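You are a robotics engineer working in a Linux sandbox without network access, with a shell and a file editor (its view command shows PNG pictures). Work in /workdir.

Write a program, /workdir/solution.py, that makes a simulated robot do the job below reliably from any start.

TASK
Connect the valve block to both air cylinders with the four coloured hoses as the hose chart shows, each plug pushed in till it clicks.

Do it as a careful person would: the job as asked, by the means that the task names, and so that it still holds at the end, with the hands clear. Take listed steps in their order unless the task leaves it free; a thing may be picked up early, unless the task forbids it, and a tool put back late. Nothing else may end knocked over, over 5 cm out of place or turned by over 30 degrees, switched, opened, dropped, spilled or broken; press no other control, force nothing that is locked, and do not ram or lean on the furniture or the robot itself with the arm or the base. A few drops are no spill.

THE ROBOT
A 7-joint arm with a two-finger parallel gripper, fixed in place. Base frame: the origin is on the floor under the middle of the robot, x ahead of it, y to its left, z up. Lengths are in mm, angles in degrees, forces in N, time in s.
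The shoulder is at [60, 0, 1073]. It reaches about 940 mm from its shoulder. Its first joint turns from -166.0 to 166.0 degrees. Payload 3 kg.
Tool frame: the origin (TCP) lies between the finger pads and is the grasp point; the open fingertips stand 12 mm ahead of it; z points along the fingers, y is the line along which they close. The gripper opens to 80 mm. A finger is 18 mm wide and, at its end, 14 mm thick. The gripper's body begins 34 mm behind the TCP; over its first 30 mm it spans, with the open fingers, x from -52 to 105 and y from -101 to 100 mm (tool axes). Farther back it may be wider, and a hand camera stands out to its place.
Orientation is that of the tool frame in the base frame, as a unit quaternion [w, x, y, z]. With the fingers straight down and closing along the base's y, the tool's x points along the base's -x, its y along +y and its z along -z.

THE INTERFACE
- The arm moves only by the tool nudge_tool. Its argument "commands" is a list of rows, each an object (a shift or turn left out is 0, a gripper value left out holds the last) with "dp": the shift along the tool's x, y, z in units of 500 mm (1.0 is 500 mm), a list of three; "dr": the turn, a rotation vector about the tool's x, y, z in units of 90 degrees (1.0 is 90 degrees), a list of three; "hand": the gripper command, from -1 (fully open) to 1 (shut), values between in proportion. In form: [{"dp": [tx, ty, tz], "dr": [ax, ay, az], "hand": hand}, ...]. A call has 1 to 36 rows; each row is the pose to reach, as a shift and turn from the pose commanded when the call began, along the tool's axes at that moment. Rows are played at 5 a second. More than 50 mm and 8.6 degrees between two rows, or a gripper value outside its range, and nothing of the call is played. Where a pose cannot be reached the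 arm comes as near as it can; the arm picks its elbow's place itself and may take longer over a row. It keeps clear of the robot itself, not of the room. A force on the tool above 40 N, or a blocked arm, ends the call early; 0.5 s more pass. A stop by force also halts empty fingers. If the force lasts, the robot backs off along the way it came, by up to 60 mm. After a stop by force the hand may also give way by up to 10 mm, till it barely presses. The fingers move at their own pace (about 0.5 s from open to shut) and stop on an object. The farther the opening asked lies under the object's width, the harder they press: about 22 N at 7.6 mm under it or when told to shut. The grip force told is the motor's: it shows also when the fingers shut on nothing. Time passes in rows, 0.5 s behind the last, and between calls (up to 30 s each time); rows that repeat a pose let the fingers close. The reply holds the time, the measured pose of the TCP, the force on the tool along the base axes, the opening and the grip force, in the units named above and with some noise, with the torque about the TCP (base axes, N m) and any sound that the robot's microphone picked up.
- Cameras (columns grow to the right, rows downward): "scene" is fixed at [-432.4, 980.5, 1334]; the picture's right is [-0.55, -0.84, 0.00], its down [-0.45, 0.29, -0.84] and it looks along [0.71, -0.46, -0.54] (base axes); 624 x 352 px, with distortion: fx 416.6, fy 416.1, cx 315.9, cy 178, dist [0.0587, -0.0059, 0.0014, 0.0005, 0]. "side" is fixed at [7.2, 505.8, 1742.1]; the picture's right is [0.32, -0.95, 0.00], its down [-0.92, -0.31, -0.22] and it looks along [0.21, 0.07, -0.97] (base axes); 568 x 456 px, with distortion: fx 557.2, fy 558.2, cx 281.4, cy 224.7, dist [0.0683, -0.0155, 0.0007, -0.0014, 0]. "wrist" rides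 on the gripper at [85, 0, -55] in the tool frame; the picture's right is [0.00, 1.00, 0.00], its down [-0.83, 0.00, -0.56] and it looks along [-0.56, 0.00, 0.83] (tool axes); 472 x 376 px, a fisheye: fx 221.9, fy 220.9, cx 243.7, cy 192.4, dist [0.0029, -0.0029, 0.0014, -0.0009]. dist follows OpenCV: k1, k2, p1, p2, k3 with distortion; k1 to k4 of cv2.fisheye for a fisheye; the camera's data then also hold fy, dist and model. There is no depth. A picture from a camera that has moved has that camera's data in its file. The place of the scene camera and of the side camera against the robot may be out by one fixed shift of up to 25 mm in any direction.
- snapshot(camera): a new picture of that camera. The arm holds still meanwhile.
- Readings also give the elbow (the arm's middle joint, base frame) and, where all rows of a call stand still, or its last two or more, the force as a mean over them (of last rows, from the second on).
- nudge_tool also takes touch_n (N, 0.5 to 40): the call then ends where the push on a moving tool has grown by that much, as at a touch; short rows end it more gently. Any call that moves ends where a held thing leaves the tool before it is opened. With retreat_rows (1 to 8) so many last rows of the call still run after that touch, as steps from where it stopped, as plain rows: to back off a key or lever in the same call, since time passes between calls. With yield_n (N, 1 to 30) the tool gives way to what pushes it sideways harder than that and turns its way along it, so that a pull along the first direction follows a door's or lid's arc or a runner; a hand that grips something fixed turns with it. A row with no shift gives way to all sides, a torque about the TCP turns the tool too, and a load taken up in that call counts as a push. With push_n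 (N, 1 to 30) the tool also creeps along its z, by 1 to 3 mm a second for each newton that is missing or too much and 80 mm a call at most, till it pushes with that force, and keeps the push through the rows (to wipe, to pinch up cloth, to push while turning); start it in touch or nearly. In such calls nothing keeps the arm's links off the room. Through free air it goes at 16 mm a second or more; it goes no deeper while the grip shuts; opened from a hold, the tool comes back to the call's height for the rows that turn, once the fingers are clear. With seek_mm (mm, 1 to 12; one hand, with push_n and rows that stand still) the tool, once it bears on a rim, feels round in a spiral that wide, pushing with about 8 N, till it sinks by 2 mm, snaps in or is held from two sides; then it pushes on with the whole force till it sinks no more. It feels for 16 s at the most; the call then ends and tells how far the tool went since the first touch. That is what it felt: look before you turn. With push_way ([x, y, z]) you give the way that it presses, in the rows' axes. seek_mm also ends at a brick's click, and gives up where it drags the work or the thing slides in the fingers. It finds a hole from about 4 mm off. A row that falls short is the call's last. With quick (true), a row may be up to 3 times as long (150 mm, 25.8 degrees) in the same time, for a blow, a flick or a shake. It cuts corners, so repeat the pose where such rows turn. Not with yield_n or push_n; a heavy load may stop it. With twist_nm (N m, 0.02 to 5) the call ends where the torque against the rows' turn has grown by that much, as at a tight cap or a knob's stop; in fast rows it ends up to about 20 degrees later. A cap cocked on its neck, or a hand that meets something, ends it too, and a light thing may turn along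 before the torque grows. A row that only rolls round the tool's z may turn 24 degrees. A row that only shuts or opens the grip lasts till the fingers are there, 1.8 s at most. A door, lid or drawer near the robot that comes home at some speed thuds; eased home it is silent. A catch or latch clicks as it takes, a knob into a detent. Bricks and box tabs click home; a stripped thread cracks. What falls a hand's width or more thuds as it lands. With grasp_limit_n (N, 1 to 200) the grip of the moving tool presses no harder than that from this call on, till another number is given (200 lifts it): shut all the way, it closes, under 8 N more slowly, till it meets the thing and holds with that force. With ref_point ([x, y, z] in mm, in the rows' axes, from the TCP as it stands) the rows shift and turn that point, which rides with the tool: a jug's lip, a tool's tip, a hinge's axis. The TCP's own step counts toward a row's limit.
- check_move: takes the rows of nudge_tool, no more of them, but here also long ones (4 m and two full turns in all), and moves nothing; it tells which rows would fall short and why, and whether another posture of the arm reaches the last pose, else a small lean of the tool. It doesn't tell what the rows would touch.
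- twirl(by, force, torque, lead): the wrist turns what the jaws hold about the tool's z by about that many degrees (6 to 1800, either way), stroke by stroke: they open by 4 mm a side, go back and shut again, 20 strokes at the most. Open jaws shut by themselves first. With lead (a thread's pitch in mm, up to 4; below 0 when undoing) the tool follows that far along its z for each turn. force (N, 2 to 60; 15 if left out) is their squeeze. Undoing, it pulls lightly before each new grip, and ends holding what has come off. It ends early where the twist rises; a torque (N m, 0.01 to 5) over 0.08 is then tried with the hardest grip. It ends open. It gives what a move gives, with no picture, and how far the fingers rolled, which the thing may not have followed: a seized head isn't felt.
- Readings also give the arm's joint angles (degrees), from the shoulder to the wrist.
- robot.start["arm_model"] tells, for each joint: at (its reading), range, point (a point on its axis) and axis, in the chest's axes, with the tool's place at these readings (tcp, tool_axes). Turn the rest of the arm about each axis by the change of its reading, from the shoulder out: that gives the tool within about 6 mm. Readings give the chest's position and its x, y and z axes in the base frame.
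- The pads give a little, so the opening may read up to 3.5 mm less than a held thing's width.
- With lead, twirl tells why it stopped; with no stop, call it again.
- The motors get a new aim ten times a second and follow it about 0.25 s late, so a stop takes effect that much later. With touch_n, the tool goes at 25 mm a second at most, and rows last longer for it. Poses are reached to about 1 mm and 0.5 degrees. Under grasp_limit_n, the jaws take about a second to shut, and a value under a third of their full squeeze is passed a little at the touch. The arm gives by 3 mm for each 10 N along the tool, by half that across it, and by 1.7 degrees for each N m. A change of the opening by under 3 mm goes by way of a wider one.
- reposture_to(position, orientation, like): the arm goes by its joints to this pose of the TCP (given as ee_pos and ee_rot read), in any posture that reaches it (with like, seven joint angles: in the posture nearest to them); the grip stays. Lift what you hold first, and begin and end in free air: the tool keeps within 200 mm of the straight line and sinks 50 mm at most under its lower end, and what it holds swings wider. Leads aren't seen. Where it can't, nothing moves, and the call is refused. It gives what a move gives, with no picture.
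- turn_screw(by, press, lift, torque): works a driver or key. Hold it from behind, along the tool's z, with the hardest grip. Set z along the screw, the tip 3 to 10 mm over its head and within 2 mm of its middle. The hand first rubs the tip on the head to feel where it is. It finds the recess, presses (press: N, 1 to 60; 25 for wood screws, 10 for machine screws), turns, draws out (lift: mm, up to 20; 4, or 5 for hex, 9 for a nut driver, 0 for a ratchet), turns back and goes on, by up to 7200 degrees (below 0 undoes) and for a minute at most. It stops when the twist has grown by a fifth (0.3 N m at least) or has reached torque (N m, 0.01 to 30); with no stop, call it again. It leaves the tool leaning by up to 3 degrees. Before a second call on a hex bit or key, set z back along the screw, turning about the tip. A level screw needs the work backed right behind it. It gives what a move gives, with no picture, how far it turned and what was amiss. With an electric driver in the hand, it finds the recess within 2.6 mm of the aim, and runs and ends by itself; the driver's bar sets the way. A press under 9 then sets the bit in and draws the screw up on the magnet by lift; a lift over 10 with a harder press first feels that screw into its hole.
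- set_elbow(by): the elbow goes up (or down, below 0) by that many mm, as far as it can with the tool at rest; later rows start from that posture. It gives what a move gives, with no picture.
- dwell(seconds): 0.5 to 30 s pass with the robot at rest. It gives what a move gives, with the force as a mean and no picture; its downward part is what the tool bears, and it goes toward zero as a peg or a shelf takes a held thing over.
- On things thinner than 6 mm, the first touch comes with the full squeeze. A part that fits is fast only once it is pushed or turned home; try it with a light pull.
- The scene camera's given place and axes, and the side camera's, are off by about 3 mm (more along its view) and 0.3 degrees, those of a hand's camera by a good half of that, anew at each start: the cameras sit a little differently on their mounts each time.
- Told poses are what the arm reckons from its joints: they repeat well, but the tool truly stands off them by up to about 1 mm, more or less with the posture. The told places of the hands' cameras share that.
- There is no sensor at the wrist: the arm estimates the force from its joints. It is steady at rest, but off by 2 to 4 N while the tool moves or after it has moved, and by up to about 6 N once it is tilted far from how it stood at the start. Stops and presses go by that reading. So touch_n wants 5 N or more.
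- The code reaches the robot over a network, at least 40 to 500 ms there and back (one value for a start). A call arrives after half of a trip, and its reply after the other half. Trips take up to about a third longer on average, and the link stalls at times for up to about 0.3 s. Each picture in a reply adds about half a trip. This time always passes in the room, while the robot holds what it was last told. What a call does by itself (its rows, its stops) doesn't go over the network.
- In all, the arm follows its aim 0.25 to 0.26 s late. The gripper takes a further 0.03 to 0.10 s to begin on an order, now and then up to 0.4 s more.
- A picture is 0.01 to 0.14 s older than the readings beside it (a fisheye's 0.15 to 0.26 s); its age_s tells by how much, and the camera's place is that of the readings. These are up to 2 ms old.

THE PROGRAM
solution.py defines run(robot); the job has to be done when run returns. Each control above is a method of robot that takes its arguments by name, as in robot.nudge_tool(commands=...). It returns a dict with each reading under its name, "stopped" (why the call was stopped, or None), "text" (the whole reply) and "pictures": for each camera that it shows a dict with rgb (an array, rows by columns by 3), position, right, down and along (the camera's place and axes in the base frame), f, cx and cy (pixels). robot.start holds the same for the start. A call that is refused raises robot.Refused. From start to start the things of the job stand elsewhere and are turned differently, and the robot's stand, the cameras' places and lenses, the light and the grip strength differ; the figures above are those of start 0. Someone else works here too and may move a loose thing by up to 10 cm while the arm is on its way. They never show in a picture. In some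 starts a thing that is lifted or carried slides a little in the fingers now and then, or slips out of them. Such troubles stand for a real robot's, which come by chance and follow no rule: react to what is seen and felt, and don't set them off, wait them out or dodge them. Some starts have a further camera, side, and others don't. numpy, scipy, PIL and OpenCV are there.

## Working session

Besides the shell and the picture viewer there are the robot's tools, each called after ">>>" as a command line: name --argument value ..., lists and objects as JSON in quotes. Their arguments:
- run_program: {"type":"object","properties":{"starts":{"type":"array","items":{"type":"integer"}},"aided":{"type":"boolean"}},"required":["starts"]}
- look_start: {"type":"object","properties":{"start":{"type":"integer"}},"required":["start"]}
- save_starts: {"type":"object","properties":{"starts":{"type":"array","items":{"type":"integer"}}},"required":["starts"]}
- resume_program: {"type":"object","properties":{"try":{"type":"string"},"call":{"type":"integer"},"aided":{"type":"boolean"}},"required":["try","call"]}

Start 0 reads:
time: 0.0
ee_pos: [-86.6, 477.6, 1114.3]
ee_rot: [0.0, 0.0, 1.0, 0.0]
force: [0.0, 0.0, 0.0]
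wrist_torque: [0.0, 0.0, 0.0]
grip_width: 80.0
grip_force: 0.2
joint angles: [53.1, -16.1, 49.8, 123.1, 13.2, 67.9, 96.7]
elbow: [-12.0, 9.0, 1391.0]
chest position: [0.2, -0.1, 1072.9]
chest axes: [[1.0, 0.0004, 0.0], [-0.0004, 1.0, 0.0], [0.0, 0.0, 1.0]]
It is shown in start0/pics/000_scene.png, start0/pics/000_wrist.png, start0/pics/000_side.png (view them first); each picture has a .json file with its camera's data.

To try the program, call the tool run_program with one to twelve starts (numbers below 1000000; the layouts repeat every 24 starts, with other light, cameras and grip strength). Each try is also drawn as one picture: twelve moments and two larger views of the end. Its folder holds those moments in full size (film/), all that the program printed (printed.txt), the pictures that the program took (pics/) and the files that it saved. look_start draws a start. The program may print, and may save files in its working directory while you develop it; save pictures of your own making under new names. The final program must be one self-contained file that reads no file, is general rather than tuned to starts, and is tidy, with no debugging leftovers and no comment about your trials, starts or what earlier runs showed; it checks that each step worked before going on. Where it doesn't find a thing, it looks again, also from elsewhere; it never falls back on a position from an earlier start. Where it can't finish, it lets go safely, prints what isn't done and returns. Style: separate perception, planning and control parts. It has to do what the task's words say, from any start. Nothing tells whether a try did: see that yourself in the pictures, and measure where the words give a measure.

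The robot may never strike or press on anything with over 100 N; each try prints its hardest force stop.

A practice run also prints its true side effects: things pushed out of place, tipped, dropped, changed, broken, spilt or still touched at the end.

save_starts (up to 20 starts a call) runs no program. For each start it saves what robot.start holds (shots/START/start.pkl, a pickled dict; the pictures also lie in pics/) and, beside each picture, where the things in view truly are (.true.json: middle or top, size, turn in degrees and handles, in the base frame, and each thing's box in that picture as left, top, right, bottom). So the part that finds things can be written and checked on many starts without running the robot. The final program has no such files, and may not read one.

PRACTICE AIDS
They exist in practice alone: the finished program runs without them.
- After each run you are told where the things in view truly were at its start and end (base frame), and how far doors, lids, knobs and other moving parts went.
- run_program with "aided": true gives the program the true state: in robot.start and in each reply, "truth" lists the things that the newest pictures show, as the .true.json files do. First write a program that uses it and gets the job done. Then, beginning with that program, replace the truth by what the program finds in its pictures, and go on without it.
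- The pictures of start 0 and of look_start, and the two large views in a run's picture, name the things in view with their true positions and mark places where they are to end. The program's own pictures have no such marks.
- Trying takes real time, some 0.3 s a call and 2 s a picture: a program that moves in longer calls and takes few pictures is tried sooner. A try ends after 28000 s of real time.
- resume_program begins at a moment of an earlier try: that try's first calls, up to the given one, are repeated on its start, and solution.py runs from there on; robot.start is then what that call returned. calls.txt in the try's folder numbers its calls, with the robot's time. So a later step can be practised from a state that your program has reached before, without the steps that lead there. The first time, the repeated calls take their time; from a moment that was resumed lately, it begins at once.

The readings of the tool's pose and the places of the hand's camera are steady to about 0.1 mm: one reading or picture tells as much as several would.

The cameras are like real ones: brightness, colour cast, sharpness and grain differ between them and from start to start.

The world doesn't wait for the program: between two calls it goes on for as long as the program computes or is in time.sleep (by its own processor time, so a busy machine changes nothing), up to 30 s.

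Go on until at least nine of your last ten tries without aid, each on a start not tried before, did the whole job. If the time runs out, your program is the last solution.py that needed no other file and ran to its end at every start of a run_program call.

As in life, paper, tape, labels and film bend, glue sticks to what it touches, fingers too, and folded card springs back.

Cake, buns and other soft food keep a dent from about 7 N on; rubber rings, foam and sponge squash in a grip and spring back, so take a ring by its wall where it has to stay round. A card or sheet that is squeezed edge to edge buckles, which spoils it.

```bash
cd /workdir; ls -laR . | head -50; cat start0/pics/*.json; nproc; free -g; python3 -c "import cv2, scipy, numpy; print(cv2.__version__, scipy.__version__, numpy.__version__)"; pip list 2>/dev/null
```

```text
.:
total 16
drwxr-xr-x  4 agent agent 4096 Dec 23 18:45 .
drwxr-xr-x 22 root  root  4096 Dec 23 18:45 ..
drwxr-xr-x  2 agent agent 4096 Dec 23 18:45 pics
drwxr-xr-x  3 agent agent 4096 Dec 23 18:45 start0

./pics:
total 8
drwxr-xr-x 2 agent agent 4096 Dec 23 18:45 .
drwxr-xr-x 4 agent agent 4096 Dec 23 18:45 ..

./start0:
total 12
drwxr-xr-x 3 agent agent 4096 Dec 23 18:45 .
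drwxr-xr-x 4 agent agent 4096 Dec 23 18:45 ..
drwxr-xr-x 2 agent agent 4096 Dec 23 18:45 pics

./start0/pics:
total 1028
drwxr-xr-x 2 agent agent   4096 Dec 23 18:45 .
drwxr-xr-x 3 agent agent   4096 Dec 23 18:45 ..
-rw-r--r-- 1 agent agent    276 Jan  1  1970 000_scene.json
-rw-r--r-- 1 agent agent 344421 Jan  1  1970 000_scene.png
-rw-r--r-- 1 agent agent    271 Jan  1  1970 000_side.json
-rw-r--r-- 1 agent agent 429189 Jan  1  1970 000_side.png
-rw-r--r-- 1 agent agent    269 Jan  1  1970 000_wrist.json
-rw-r--r-- 1 agent agent 250465 Jan  1  1970 000_wrist.png
{"position": [-432.4, 980.5, 1334.0], "right": [-0.5469, -0.8372, 0.0], "down": [-0.4488, 0.2932, -0.8442], "along": [0.7068, -0.4616, -0.5361], "f": 416.6, "cx": 315.9, "cy": 178.0, "fy": 416.1, "dist": [0.0587, -0.0059, 0.0014, 0.0005, 0], "model": "radial", "age_s": 0.036}{"position": [7.2, 505.8, 1742.1], "right": [0.3218, -0.9468, 0.0], "down": [-0.923, -0.3137, -0.223], "along": [0.2111, 0.0717, -0.9748], "f": 557.2, "cx": 281.4, "cy": 224.7, "fy": 558.2, "dist": [0.0683, -0.0155, 0.0007, -0.0014, 0], "model": "radial", "age_s": 0.041}{"position": [-171.9, 477.2, 1169.2], "right": [0.0001, 1.0, 0.0021], "down": [0.827, -0.0012, 0.5621], "along": [0.5621, 0.0017, -0.827], "f": 221.9, "cx": 243.7, "cy": 192.4, "fy": 220.9, "dist": [0.0029, -0.0029, 0.0014, -0.0009], "model": "fisheye", "age_s": 0.246}2
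               total        used        free      shared  buff/cache   available
Mem:               3           0           3           0           0           3
Swap:              0           0           0
4.12.0 1.16.1 2.3.5
```

View /workdir/start0/pics/000_scene.png

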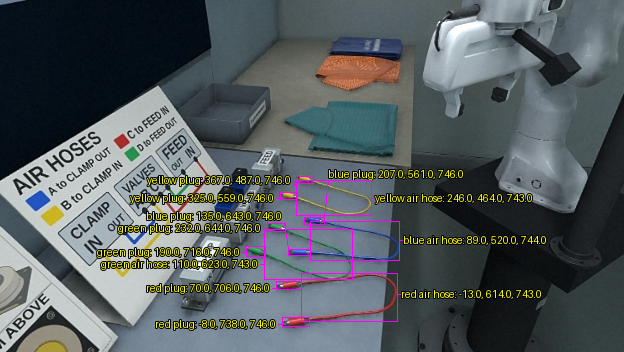

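View /workdir/start0/pics/000_wrist.png

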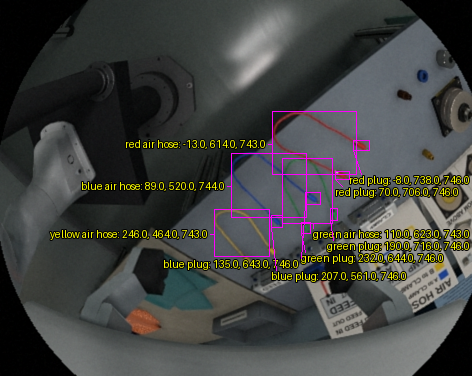

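View /workdir/start0/pics/000_side.png

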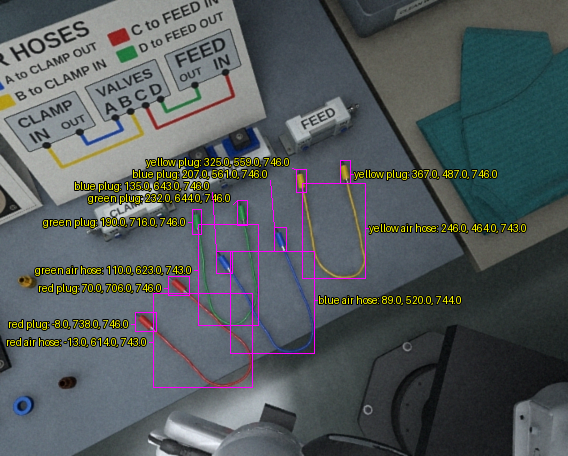

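>>> save_starts --starts '[0,1,2,3,4,5,6,7,8,9,10,11]'

```text
shots/0: start.pkl, pics/000_scene.true.json, pics/000_wrist.true.json, pics/000_side.true.json
shots/1: start.pkl, pics/000_scene.true.json, pics/000_wrist.true.json, pics/000_side.true.json
shots/2: start.pkl, pics/000_scene.true.json, pics/000_wrist.true.json, pics/000_side.true.json
shots/3: start.pkl, pics/000_scene.true.json, pics/000_wrist.true.json, pics/000_side.true.json
shots/4: start.pkl, pics/000_scene.true.json, pics/000_wrist.true.json, pics/000_side.true.json
shots/5: start.pkl, pics/000_scene.true.json, pics/000_wrist.true.json, pics/000_side.true.json
shots/6: start.pkl, pics/000_scene.true.json, pics/000_wrist.true.json, pics/000_side.true.json
shots/7: start.pkl, pics/000_scene.true.json, pics/000_wrist.true.json, pics/000_side.true.json
shots/8: start.pkl, pics/000_scene.true.json, pics/000_wrist.true.json, pics/000_side.true.json
shots/9: start.pkl, pics/000_scene.true.json, pics/000_wrist.true.json, pics/000_side.true.json
shots/10: start.pkl, pics/000_scene.true.json, pics/000_wrist.true.json, pics/000_side.true.json
shots/11: start.pkl, pics/000_scene.true.json, pics/000_wrist.true.json, pics/000_side.true.json
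```

```bash
cd /workdir; ls shots/0 shots/0/pics; cat shots/0/pics/000_side.true.json; echo; cat shots/0/pics/000_scene.true.json; echo; python3 -c "
import pickle
d=pickle.load(open('shots/0/start.pkl','rb'))
for k,v in d.items():
    if k=='pictures':
        for c,p in v.items(): print(c,{a:(b.shape if a=='rgb' else b) for a,b in p.items()})
    else: print(k,v)
"
```

```text
shots/0:
pics
start.pkl

shots/0/pics:
000_scene.json
000_scene.png
000_scene.true.json
000_side.json
000_side.png
000_side.true.json
000_wrist.json
000_wrist.png
000_wrist.true.json
{"time_s": 0.0, "things": [{"name": "red air hose", "centre": [-13.0, 614.0, 743.0], "corners": [[62.0, 686.0, 746.0], [-16.0, 718.0, 746.0], [-66.0, 571.0, 742.0], [-14.0, 539.0, 742.0]], "top_z": 747.0, "box": [153, 293, 252, 387]}, {"name": "red plug", "centre": [-8.0, 738.0, 746.0], "size": [13.0, 13.0, 46.0], "yaw": -22.0, "tilt": 90, "foot_top_z": [740.0, 753.0], "box": [135, 312, 156, 331]}, {"name": "red plug", "centre": [70.0, 706.0, 746.0], "size": [13.0, 13.0, 46.0], "yaw": -22.0, "tilt": 90, "foot_top_z": [740.0, 753.0], "box": [168, 276, 189, 295]}, {"name": "green air hose", "centre": [110.0, 623.0, 743.0], "corners": [[172.0, 705.0, 746.0], [37.0, 613.0, 742.0], [73.0, 567.0, 742.0], [214.0, 633.0, 746.0]], "top_z": 747.0, "box": [198, 224, 258, 325]}, {"name": "green plug", "centre": [190.0, 716.0, 746.0], "size": [13.0, 13.0, 46.0], "yaw": -60.0, "tilt": 90, "foot_top_z": [740.0, 753.0], "box": [192, 209, 201, 234]}, {"name": "green plug", "centre": [232.0, 644.0, 746.0], "size": [13.0, 13.0, 46.0], "yaw": -59.0, "tilt": 90, "foot_top_z": [740.0, 753.0], "box": [237, 200, 247, 225]}, {"name": "blue air hose", "centre": [89.0, 520.0, 744.0], "corners": [[122.0, 626.0, 746.0], [21.0, 494.0, 743.0], [57.0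, 452.0, 742.0], [191.0, 547.0, 746.0]], "top_z": 747.0, "box": [230, 251, 314, 353]}, {"name": "blue plug", "centre": [135.0, 643.0, 746.0], "size": [13.0, 13.0, 46.0], "yaw": -37.0, "tilt": 90, "foot_top_z": [739.0, 754.0], "box": [216, 251, 232, 273]}, {"name": "blue plug", "centre": [207.0, 561.0, 746.0], "size": [13.0, 13.0, 46.0], "yaw": -50.0, "tilt": 90, "foot_top_z": [740.0, 753.0], "box": [274, 227, 286, 251]}, {"name": "yellow air hose", "centre": [246.0, 464.0, 743.0], "corners": [[307.0, 549.0, 746.0], [177.0, 457.0, 742.0], [199.0, 404.0, 742.0], [349.0, 476.0, 746.0]], "top_z": 747.0, "box": [302, 183, 365, 278]}, {"name": "yellow plug", "centre": [325.0, 559.0, 746.0], "size": [13.0, 13.0, 46.0], "yaw": -60.0, "tilt": 90, "foot_top_z": [740.0, 753.0], "box": [296, 169, 306, 192]}, {"name": "yellow plug", "centre": [367.0, 487.0, 746.0], "size": [13.0, 13.0, 46.0], "yaw": -60.0, "tilt": 90, "foot_top_z": [740.0, 753.0], "box": [340, 160, 350, 183]}]}
{"time_s": 0.0, "things": [{"name": "red air hose", "centre": [-13.0, 614.0, 743.0], "corners": [[62.0, 686.0, 746.0], [-16.0, 718.0, 746.0], [-66.0, 571.0, 742.0], [-14.0, 539.0, 742.0]], "top_z": 747.0, "box": [301, 273, 397, 321]}, {"name": "red plug", "centre": [-8.0, 738.0, 746.0], "size": [13.0, 13.0, 46.0], "yaw": -22.0, "tilt": 90, "foot_top_z": [740.0, 753.0], "box": [282, 317, 309, 326]}, {"name": "red plug", "centre": [70.0, 706.0, 746.0], "size": [13.0, 13.0, 46.0], "yaw": -22.0, "tilt": 90, "foot_top_z": [740.0, 753.0], "box": [276, 281, 301, 289]}, {"name": "green air hose", "centre": [110.0, 623.0, 743.0], "corners": [[172.0, 705.0, 746.0], [37.0, 613.0, 742.0], [73.0, 567.0, 742.0], [214.0, 633.0, 746.0]], "top_z": 747.0, "box": [264, 229, 352, 279]}, {"name": "green plug", "centre": [190.0, 716.0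, 746.0], "size": [13.0, 13.0, 46.0], "yaw": -60.0, "tilt": 90, "foot_top_z": [740.0, 753.0], "box": [246, 246, 265, 256]}, {"name": "green plug", "centre": [232.0, 644.0, 746.0], "size": [13.0, 13.0, 46.0], "yaw": -59.0, "tilt": 90, "foot_top_z": [740.0, 753.0], "box": [267, 223, 285, 231]}, {"name": "blue air hose", "centre": [89.0, 520.0, 744.0], "corners": [[122.0, 626.0, 746.0], [21.0, 494.0, 743.0], [57.0, 452.0, 742.0], [191.0, 547.0, 746.0]], "top_z": 747.0, "box": [310, 221, 399, 260]}, {"name": "blue plug", "centre": [135.0, 643.0, 746.0], "size": [13.0, 13.0, 46.0], "yaw": -37.0, "tilt": 90, "foot_top_z": [739.0, 754.0], "box": [288, 249, 310, 255]}, {"name": "blue plug", "centre": [207.0, 561.0, 746.0], "size": [13.0, 13.0, 46.0], "yaw": -50.0, "tilt": 90, "foot_top_z": [740.0, 753.0], "box": [304, 217, 324, 224]}, {"name": "yellow air hose", "centre": [246.0, 464.0, 743.0], "corners": [[307.0, 549.0, 746.0], [177.0, 457.0, 742.0], [199.0, 404.0, 742.0], [349.0, 476.0, 746.0]], "top_z": 747.0, "box": [296, 180, 371, 215]}, {"name": "yellow plug", "centre": [325.0, 559.0, 746.0], "size": [13.0, 13.0, 46.0], "yaw": -60.0, "tilt": 90, "foot_top_z": [740.0, 753.0], "box": [280, 192, 297, 199]}, {"name": "yellow plug", "centre": [367.0, 487.0, 746.0], "size": [13.0, 13.0, 46.0], "yaw": -60.0, "tilt": 90, "foot_top_z": [740.0, 753.0], "box": [297, 176, 313, 183]}]}
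stopped None
text time: 0.0
ee_pos: [-86.6, 477.6, 1114.3]
ee_rot: [0.0, 0.0, 1.0, 0.0]
force: [0.0, 0.0, 0.0]
wrist_torque: [0.0, 0.0, 0.0]
grip_width: 80.0
grip_force: 0.2
joint angles: [53.1, -16.1, 49.8, 123.1, 13.2, 67.9, 96.7]
elbow: [-12.0, 9.0, 1391.0]
chest position: [0.2, -0.1, 1072.9]
chest axes: [[1.0, 0.0004, 0.0], [-0.0004, 1.0, 0.0], [0.0, 0.0, 1.0]]
time 0.0
ee_pos [-86.6, 477.6, 1114.3]
ee_rot [0.0, 0.0, 1.0, 0.0]
force [0.0, 0.0, 0.0]
wrist_torque [0.0, 0.0, 0.0]
grip_width 80.0
grip_force 0.2
joint angles [53.1, -16.1, 49.8, 123.1, 13.2, 67.9, 96.7]
elbow [-12.0, 9.0, 1391.0]
chest position [0.2, -0.1, 1072.9]
chest axes [[1.0, 0.0004, 0.0], [-0.0004, 1.0, 0.0], [0.0, 0.0, 1.0]]
scene {'position': array([-432.4,  980.5, 1334. ]), 'right': array([-0.5469, -0.8372,  0.    ]), 'down': array([-0.4488,  0.2932, -0.8442]), 'along': array([ 0.7068, -0.4616, -0.5361]), 'f': 416.6, 'cx': 315.9, 'cy': 178.0, 'fy': 416.1, 'dist': array([ 0.0587, -0.0059,  0.0014,  0.0005,  0.    ]), 'model': 'radial', 'age_s': 0.036, 'rgb': (352, 624, 3)}
wrist {'position': array([-171.9,  477.2, 1169.2]), 'right': array([1.0e-04, 1.0e+00, 2.1e-03]), 'down': array([ 0.827 , -0.0012,  0.5621]), 'along': array([ 0.5621,  0.0017, -0.827 ]), 'f': 221.9, 'cx': 243.7, 'cy': 192.4, 'fy': 220.9, 'dist': array([ 0.0029, -0.0029,  0.0014, -0.0009]), 'model': 'fisheye', 'age_s': 0.246, 'rgb': (376, 472, 3)}
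side {'position': array([   7.2,  505.8, 1742.1]), 'right': array([ 0.3218, -0.9468,  0.    ]), 'down': array([-0.923 , -0.3137, -0.223 ]), 'along': array([ 0.2111,  0.0717, -0.9748]), 'f': 557.2, 'cx': 281.4, 'cy': 224.7, 'fy': 558.2, 'dist': array([ 0.0683, -0.0155,  0.0007, -0.0014,  0.    ]), 'model': 'radial', 'age_s': 0.041, 'rgb': (456, 568, 3)}
arm_model {'at': [53.06, -16.06, 49.83, 123.15, 13.19, 67.89, 96.73], 'range': [[-164.0, 164.0], [-99.0, 99.0], [-164.0, 164.0], [6.0, 174.0], [-164.0, 164.0], [-33.0, 179.0], [-209.0, 119.0]], 'point': [[60.0, 0.0, 0.0], [60.0, 0.0, 0.0], [7.5, -69.9, 303.7], [-12.2, 8.9, 318.4], [-76.1, 390.0, 248.4], [-76.1, 390.0, 248.4], [-86.4, 477.5, 141.5]], 'axis': [[0.0, 0.0, 1.0], [-0.7993, 0.601, 0.0], [-0.1663, -0.2212, 0.961], [-0.9569, -0.1992, -0.2114], [-0.1085, 0.9202, -0.376], [-0.9931, -0.1171, -0.0001], [0.0, 0.0004, -1.0]], 'slides': [False, False, False, False, False, False, False], 'tcp': [-86.4, 477.5, 41.5], 'tool_axes': [[-1.0, 0.0001, 0.0], [0.0001, 1.0, 0.0004], [0.0, 0.0004, -1.0]]}
```

>>> save_starts --starts '[12,13,14,15,16,17,18,19,20,21,22,23]'

```text
shots/12: start.pkl, pics/000_scene.true.json, pics/000_wrist.true.json, pics/000_side.true.json
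shots/13: start.pkl, pics/000_scene.true.json, pics/000_wrist.true.json, pics/000_side.true.json
shots/14: start.pkl, pics/000_scene.true.json, pics/000_wrist.true.json, pics/000_side.true.json
shots/15: start.pkl, pics/000_scene.true.json, pics/000_wrist.true.json, pics/000_side.true.json
shots/16: start.pkl, pics/000_scene.true.json, pics/000_wrist.true.json, pics/000_side.true.json
shots/17: start.pkl, pics/000_scene.true.json, pics/000_wrist.true.json, pics/000_side.true.json
shots/18: start.pkl, pics/000_scene.true.json, pics/000_wrist.true.json, pics/000_side.true.json
shots/19: start.pkl, pics/000_scene.true.json, pics/000_wrist.true.json, pics/000_side.true.json
shots/20: start.pkl, pics/000_scene.true.json, pics/000_wrist.true.json, pics/000_side.true.json
shots/21: start.pkl, pics/000_scene.true.json, pics/000_wrist.true.json, pics/000_side.true.json
shots/22: start.pkl, pics/000_scene.true.json, pics/000_wrist.true.json, pics/000_side.true.json
shots/23: start.pkl, pics/000_scene.true.json, pics/000_wrist.true.json, pics/000_side.true.json
```

```bash
cd /workdir; mkdir -p dev v; cat > dev/mont.py <<'E'
import pickle, numpy as np, cv2, sys
S=[pickle.load(open(f'shots/{i}/start.pkl','rb')) for i in range(24)]
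for i,s in enumerate(S): print(i,s['ee_pos'],s['ee_rot'],s['joint angles'],s['chest position'],[(k,p['rgb'].shape) for k,p in s['pictures'].items()])
for cam in ['scene','side']:
  for g in range(4):
    ims=[]
    for i in range(g*6,g*6+6):
        im=S[i]['pictures'][cam]['rgb'][...,::-1].copy()
        c=np.zeros((460 if cam=='side' else 360,640,3),np.uint8); h=min(c.shape[0],im.shape[0]);w=min(640,im.shape[1]); c[:h,:w]=im[:h,:w]
        cv2.putText(c,str(i),(5,25),0,0.9,(0,255,255),2); ims.append(c)
    cv2.imwrite(f'v/{cam}{g}.png',np.vstack([np.hstack(ims[:3]),np.hstack(ims[3:])]))
E
python3 dev/mont.py
```

```text
0 [-86.6, 477.6, 1114.3] [0.0, 0.0, 1.0, 0.0] [53.1, -16.1, 49.8, 123.1, 13.2, 67.9, 96.7] [0.2, -0.1, 1072.9] [('scene', (352, 624, 3)), ('wrist', (376, 472, 3)), ('side', (456, 568, 3))]
1 [298.0, 474.5, 1135.3] [0.0, 0.0, 1.0, 0.001] [61.7, -5.2, 1.6, 115.1, 0.2, 70.1, 63.2] [-0.0, -0.1, 1073.0] [('scene', (352, 624, 3)), ('wrist', (376, 472, 3)), ('side', (456, 568, 3))]
2 [383.7, 406.9, 1056.7] [0.0, 0.0, 1.0, 0.0] [51.0, -3.8, 0.5, 125.2, 0.0, 58.6, 51.4] [0.0, 0.2, 1073.0] [('scene', (352, 624, 3)), ('wrist', (376, 472, 3)), ('side', (456, 568, 3))]
3 [472.7, 258.0, 1121.7] [0.0, 0.0, 1.0, 0.0] [31.2, -12.5, 0.8, 125.0, 0.2, 67.5, 31.9] [-0.1, 0.1, 1073.1] [('scene', (352, 624, 3)), ('wrist', (376, 472, 3)), ('side', (456, 568, 3))]
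4 [-52.7, 482.0, 1061.9] [0.001, 0.0, 1.0, 0.0] [59.2, -11.3, 42.3, 129.4, 8.7, 59.3, 96.5] [-0.1, 0.1, 1073.0] [('scene', (352, 624, 3)), ('wrist', (376, 472, 3)), ('side', (456, 568, 3))]
5 [317.4, 461.0, 1077.3] [0.0, 0.0, 1.0, 0.0] [59.4, -3.5, 1.4, 121.8, 0.1, 61.7, 60.7] [-0.1, -0.2, 1073.1] [('scene', (352, 624, 3)), ('wrist', (376, 472, 3)), ('side', (456, 568, 3))]
6 [372.3, 311.9, 1053.5] [0.001, 0.001, 1.0, 0.001] [44.8, -17.2, 0.1, 140.0, 0.1, 57.0, 45.0] [0.2, 0.1, 1073.1] [('scene', (352, 624, 3)), ('wrist', (376, 472, 3)), ('side', (456, 568, 3))]
7 [442.8, 324.4, 1076.3] [0.0, 0.001, 1.0, 0.0] [38.6, -7.9, 1.6, 127.0, 0.3, 61.0, 40.1] [-0.0, -0.2, 1072.8] [('scene', (352, 624, 3)), ('wrist', (376, 472, 3)), ('side', (456, 568, 3))]
8 [202.5, 490.6, 1028.1] [-0.002, 0.002, 1.0, 0.0] [72.6, -3.4, 1.1, 129.3, 0.3, 54.2, 73.8] [0.0, 0.0, 1073.0] [('scene', (352, 624, 3)), ('wrist', (376, 472, 3)), ('side', (456, 568, 3))]
9 [407.2, 209.7, 1073.6] [0.0, 0.001, 1.0, 0.001] [31.1, -25.0, 0.0, 143.9, 0.0, 61.0, 31.2] [0.0, -0.1, 1072.9] [('scene', (352, 624, 3)), ('wrist', (376, 472, 3)), ('side', (456, 568, 3))]
10 [36.8, 510.6, 1113.9] [0.0, 0.0, 1.0, 0.0] [51.5, -10.4, 38.9, 121.3, 7.1, 67.0, 87.1] [0.2, 0.1, 1073.2] [('scene', (352, 624, 3)), ('wrist', (376, 472, 3)), ('side', (456, 568, 3))]
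11 [418.4, 176.6, 1082.0] [0.0, 0.0, 1.0, 0.0] [26.2, -26.5, 0.0, 143.9, 0.0, 62.6, 26.2] [0.0, -0.1, 1073.0] [('scene', (352, 624, 3)), ('wrist', (376, 472, 3)), ('side', (456, 568, 3))]
12 [-44.7, 429.1, 1076.3] [0.0, 0.0, 1.0, 0.0] [65.1, -22.9, 35.7, 137.3, 14.9, 62.5, 91.7] [-0.1, 0.1, 1073.1] [('scene', (352, 624, 3)), ('wrist', (376, 472, 3)), ('side', (456, 568, 3))]
13 [357.9, 327.5, 1083.7] [0.0, 0.0, 1.0, 0.0] [47.6, -18.7, 0.1, 136.7, 0.0, 61.9, 47.7] [-0.1, -0.2, 1072.8] [('scene', (352, 624, 3)), ('wrist', (376, 472, 3)), ('side', (456, 568, 3))]
14 [361.7, 155.8, 1048.2] [0.001, 0.0, 1.0, -0.001] [26.7, -36.6, 0.6, 156.6, 0.3, 60.0, 27.0] [0.1, 0.1, 1073.1] [('scene', (352, 624, 3)), ('wrist', (376, 472, 3)), ('side', (456, 568, 3))]
15 [183.7, 355.9, 1087.9] [0.002, -0.002, 1.0, 0.0] [69.7, -31.3, 1.1, 146.8, 0.4, 64.5, 70.3] [-0.1, 0.1, 1073.1] [('scene', (352, 624, 3)), ('wrist', (376, 472, 3)), ('side', (456, 568, 3))]
16 [334.2, 351.5, 1104.5] [0.0, 0.0, 1.0, 0.0] [51.5, -19.1, 0.5, 134.0, 0.2, 65.1, 51.9] [-0.0, 0.1, 1073.1] [('scene', (352, 624, 3)), ('wrist', (376, 472, 3)), ('side', (456, 568, 3))]
17 [221.7, 314.7, 1036.8] [0.0, 0.0, 1.0, 0.0] [62.7, -32.7, 0.1, 155.6, 0.1, 57.1, 62.8] [-0.2, 0.1, 1073.2] [('scene', (352, 624, 3)), ('wrist', (376, 472, 3)), ('side', (456, 568, 3))]
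18 [385.6, 294.2, 1084.8] [0.0, 0.0, 1.0, 0.0] [41.5, -19.4, 0.5, 137.2, 0.2, 62.2, 41.8] [0.1, -0.0, 1073.1] [('scene', (352, 624, 3)), ('wrist', (376, 472, 3)), ('side', (456, 568, 3))]
19 [-19.8, 484.9, 1110.8] [0.0, 0.0, 1.0, 0.0] [46.5, -17.6, 48.6, 125.0, 14.2, 67.5, 88.2] [-0.0, -0.2, 1072.9] [('scene', (352, 624, 3)), ('wrist', (376, 472, 3)), ('side', (456, 568, 3))]
20 [353.2, 331.7, 1072.9] [-0.001, 0.0, 1.0, 0.0] [47.0, -18.0, 1.4, 137.8, 0.6, 60.4, 48.1] [-0.2, 0.0, 1073.0] [('scene', (352, 624, 3)), ('wrist', (376, 472, 3)), ('side', (456, 568, 3))]
21 [86.4, 528.4, 1103.7] [0.0, -0.001, 1.0, 0.0] [79.6, -4.5, 7.3, 119.0, 0.6, 65.6, 86.5] [-0.0, 0.0, 1073.2] [('scene', (352, 624, 3)), ('wrist', (376, 472, 3)), ('side', (456, 568, 3))]
22 [306.0, 376.6, 1098.7] [0.0, 0.0, 1.0, 0.0] [78.2, -19.3, -19.6, 133.8, -7.0, 64.6, 62.6] [-0.3, 0.0, 1072.9] [('scene', (352, 624, 3)), ('wrist', (376, 472, 3)), ('side', (456, 568, 3))]
23 [43.3, 387.4, 1094.9] [-0.001, 0.0, 1.0, -0.002] [66.8, -31.9, 22.9, 143.9, 13.0, 66.7, 81.2] [0.2, -0.1, 1073.0] [('scene', (352, 624, 3)), ('wrist', (376, 472, 3)), ('side', (456, 568, 3))]
```

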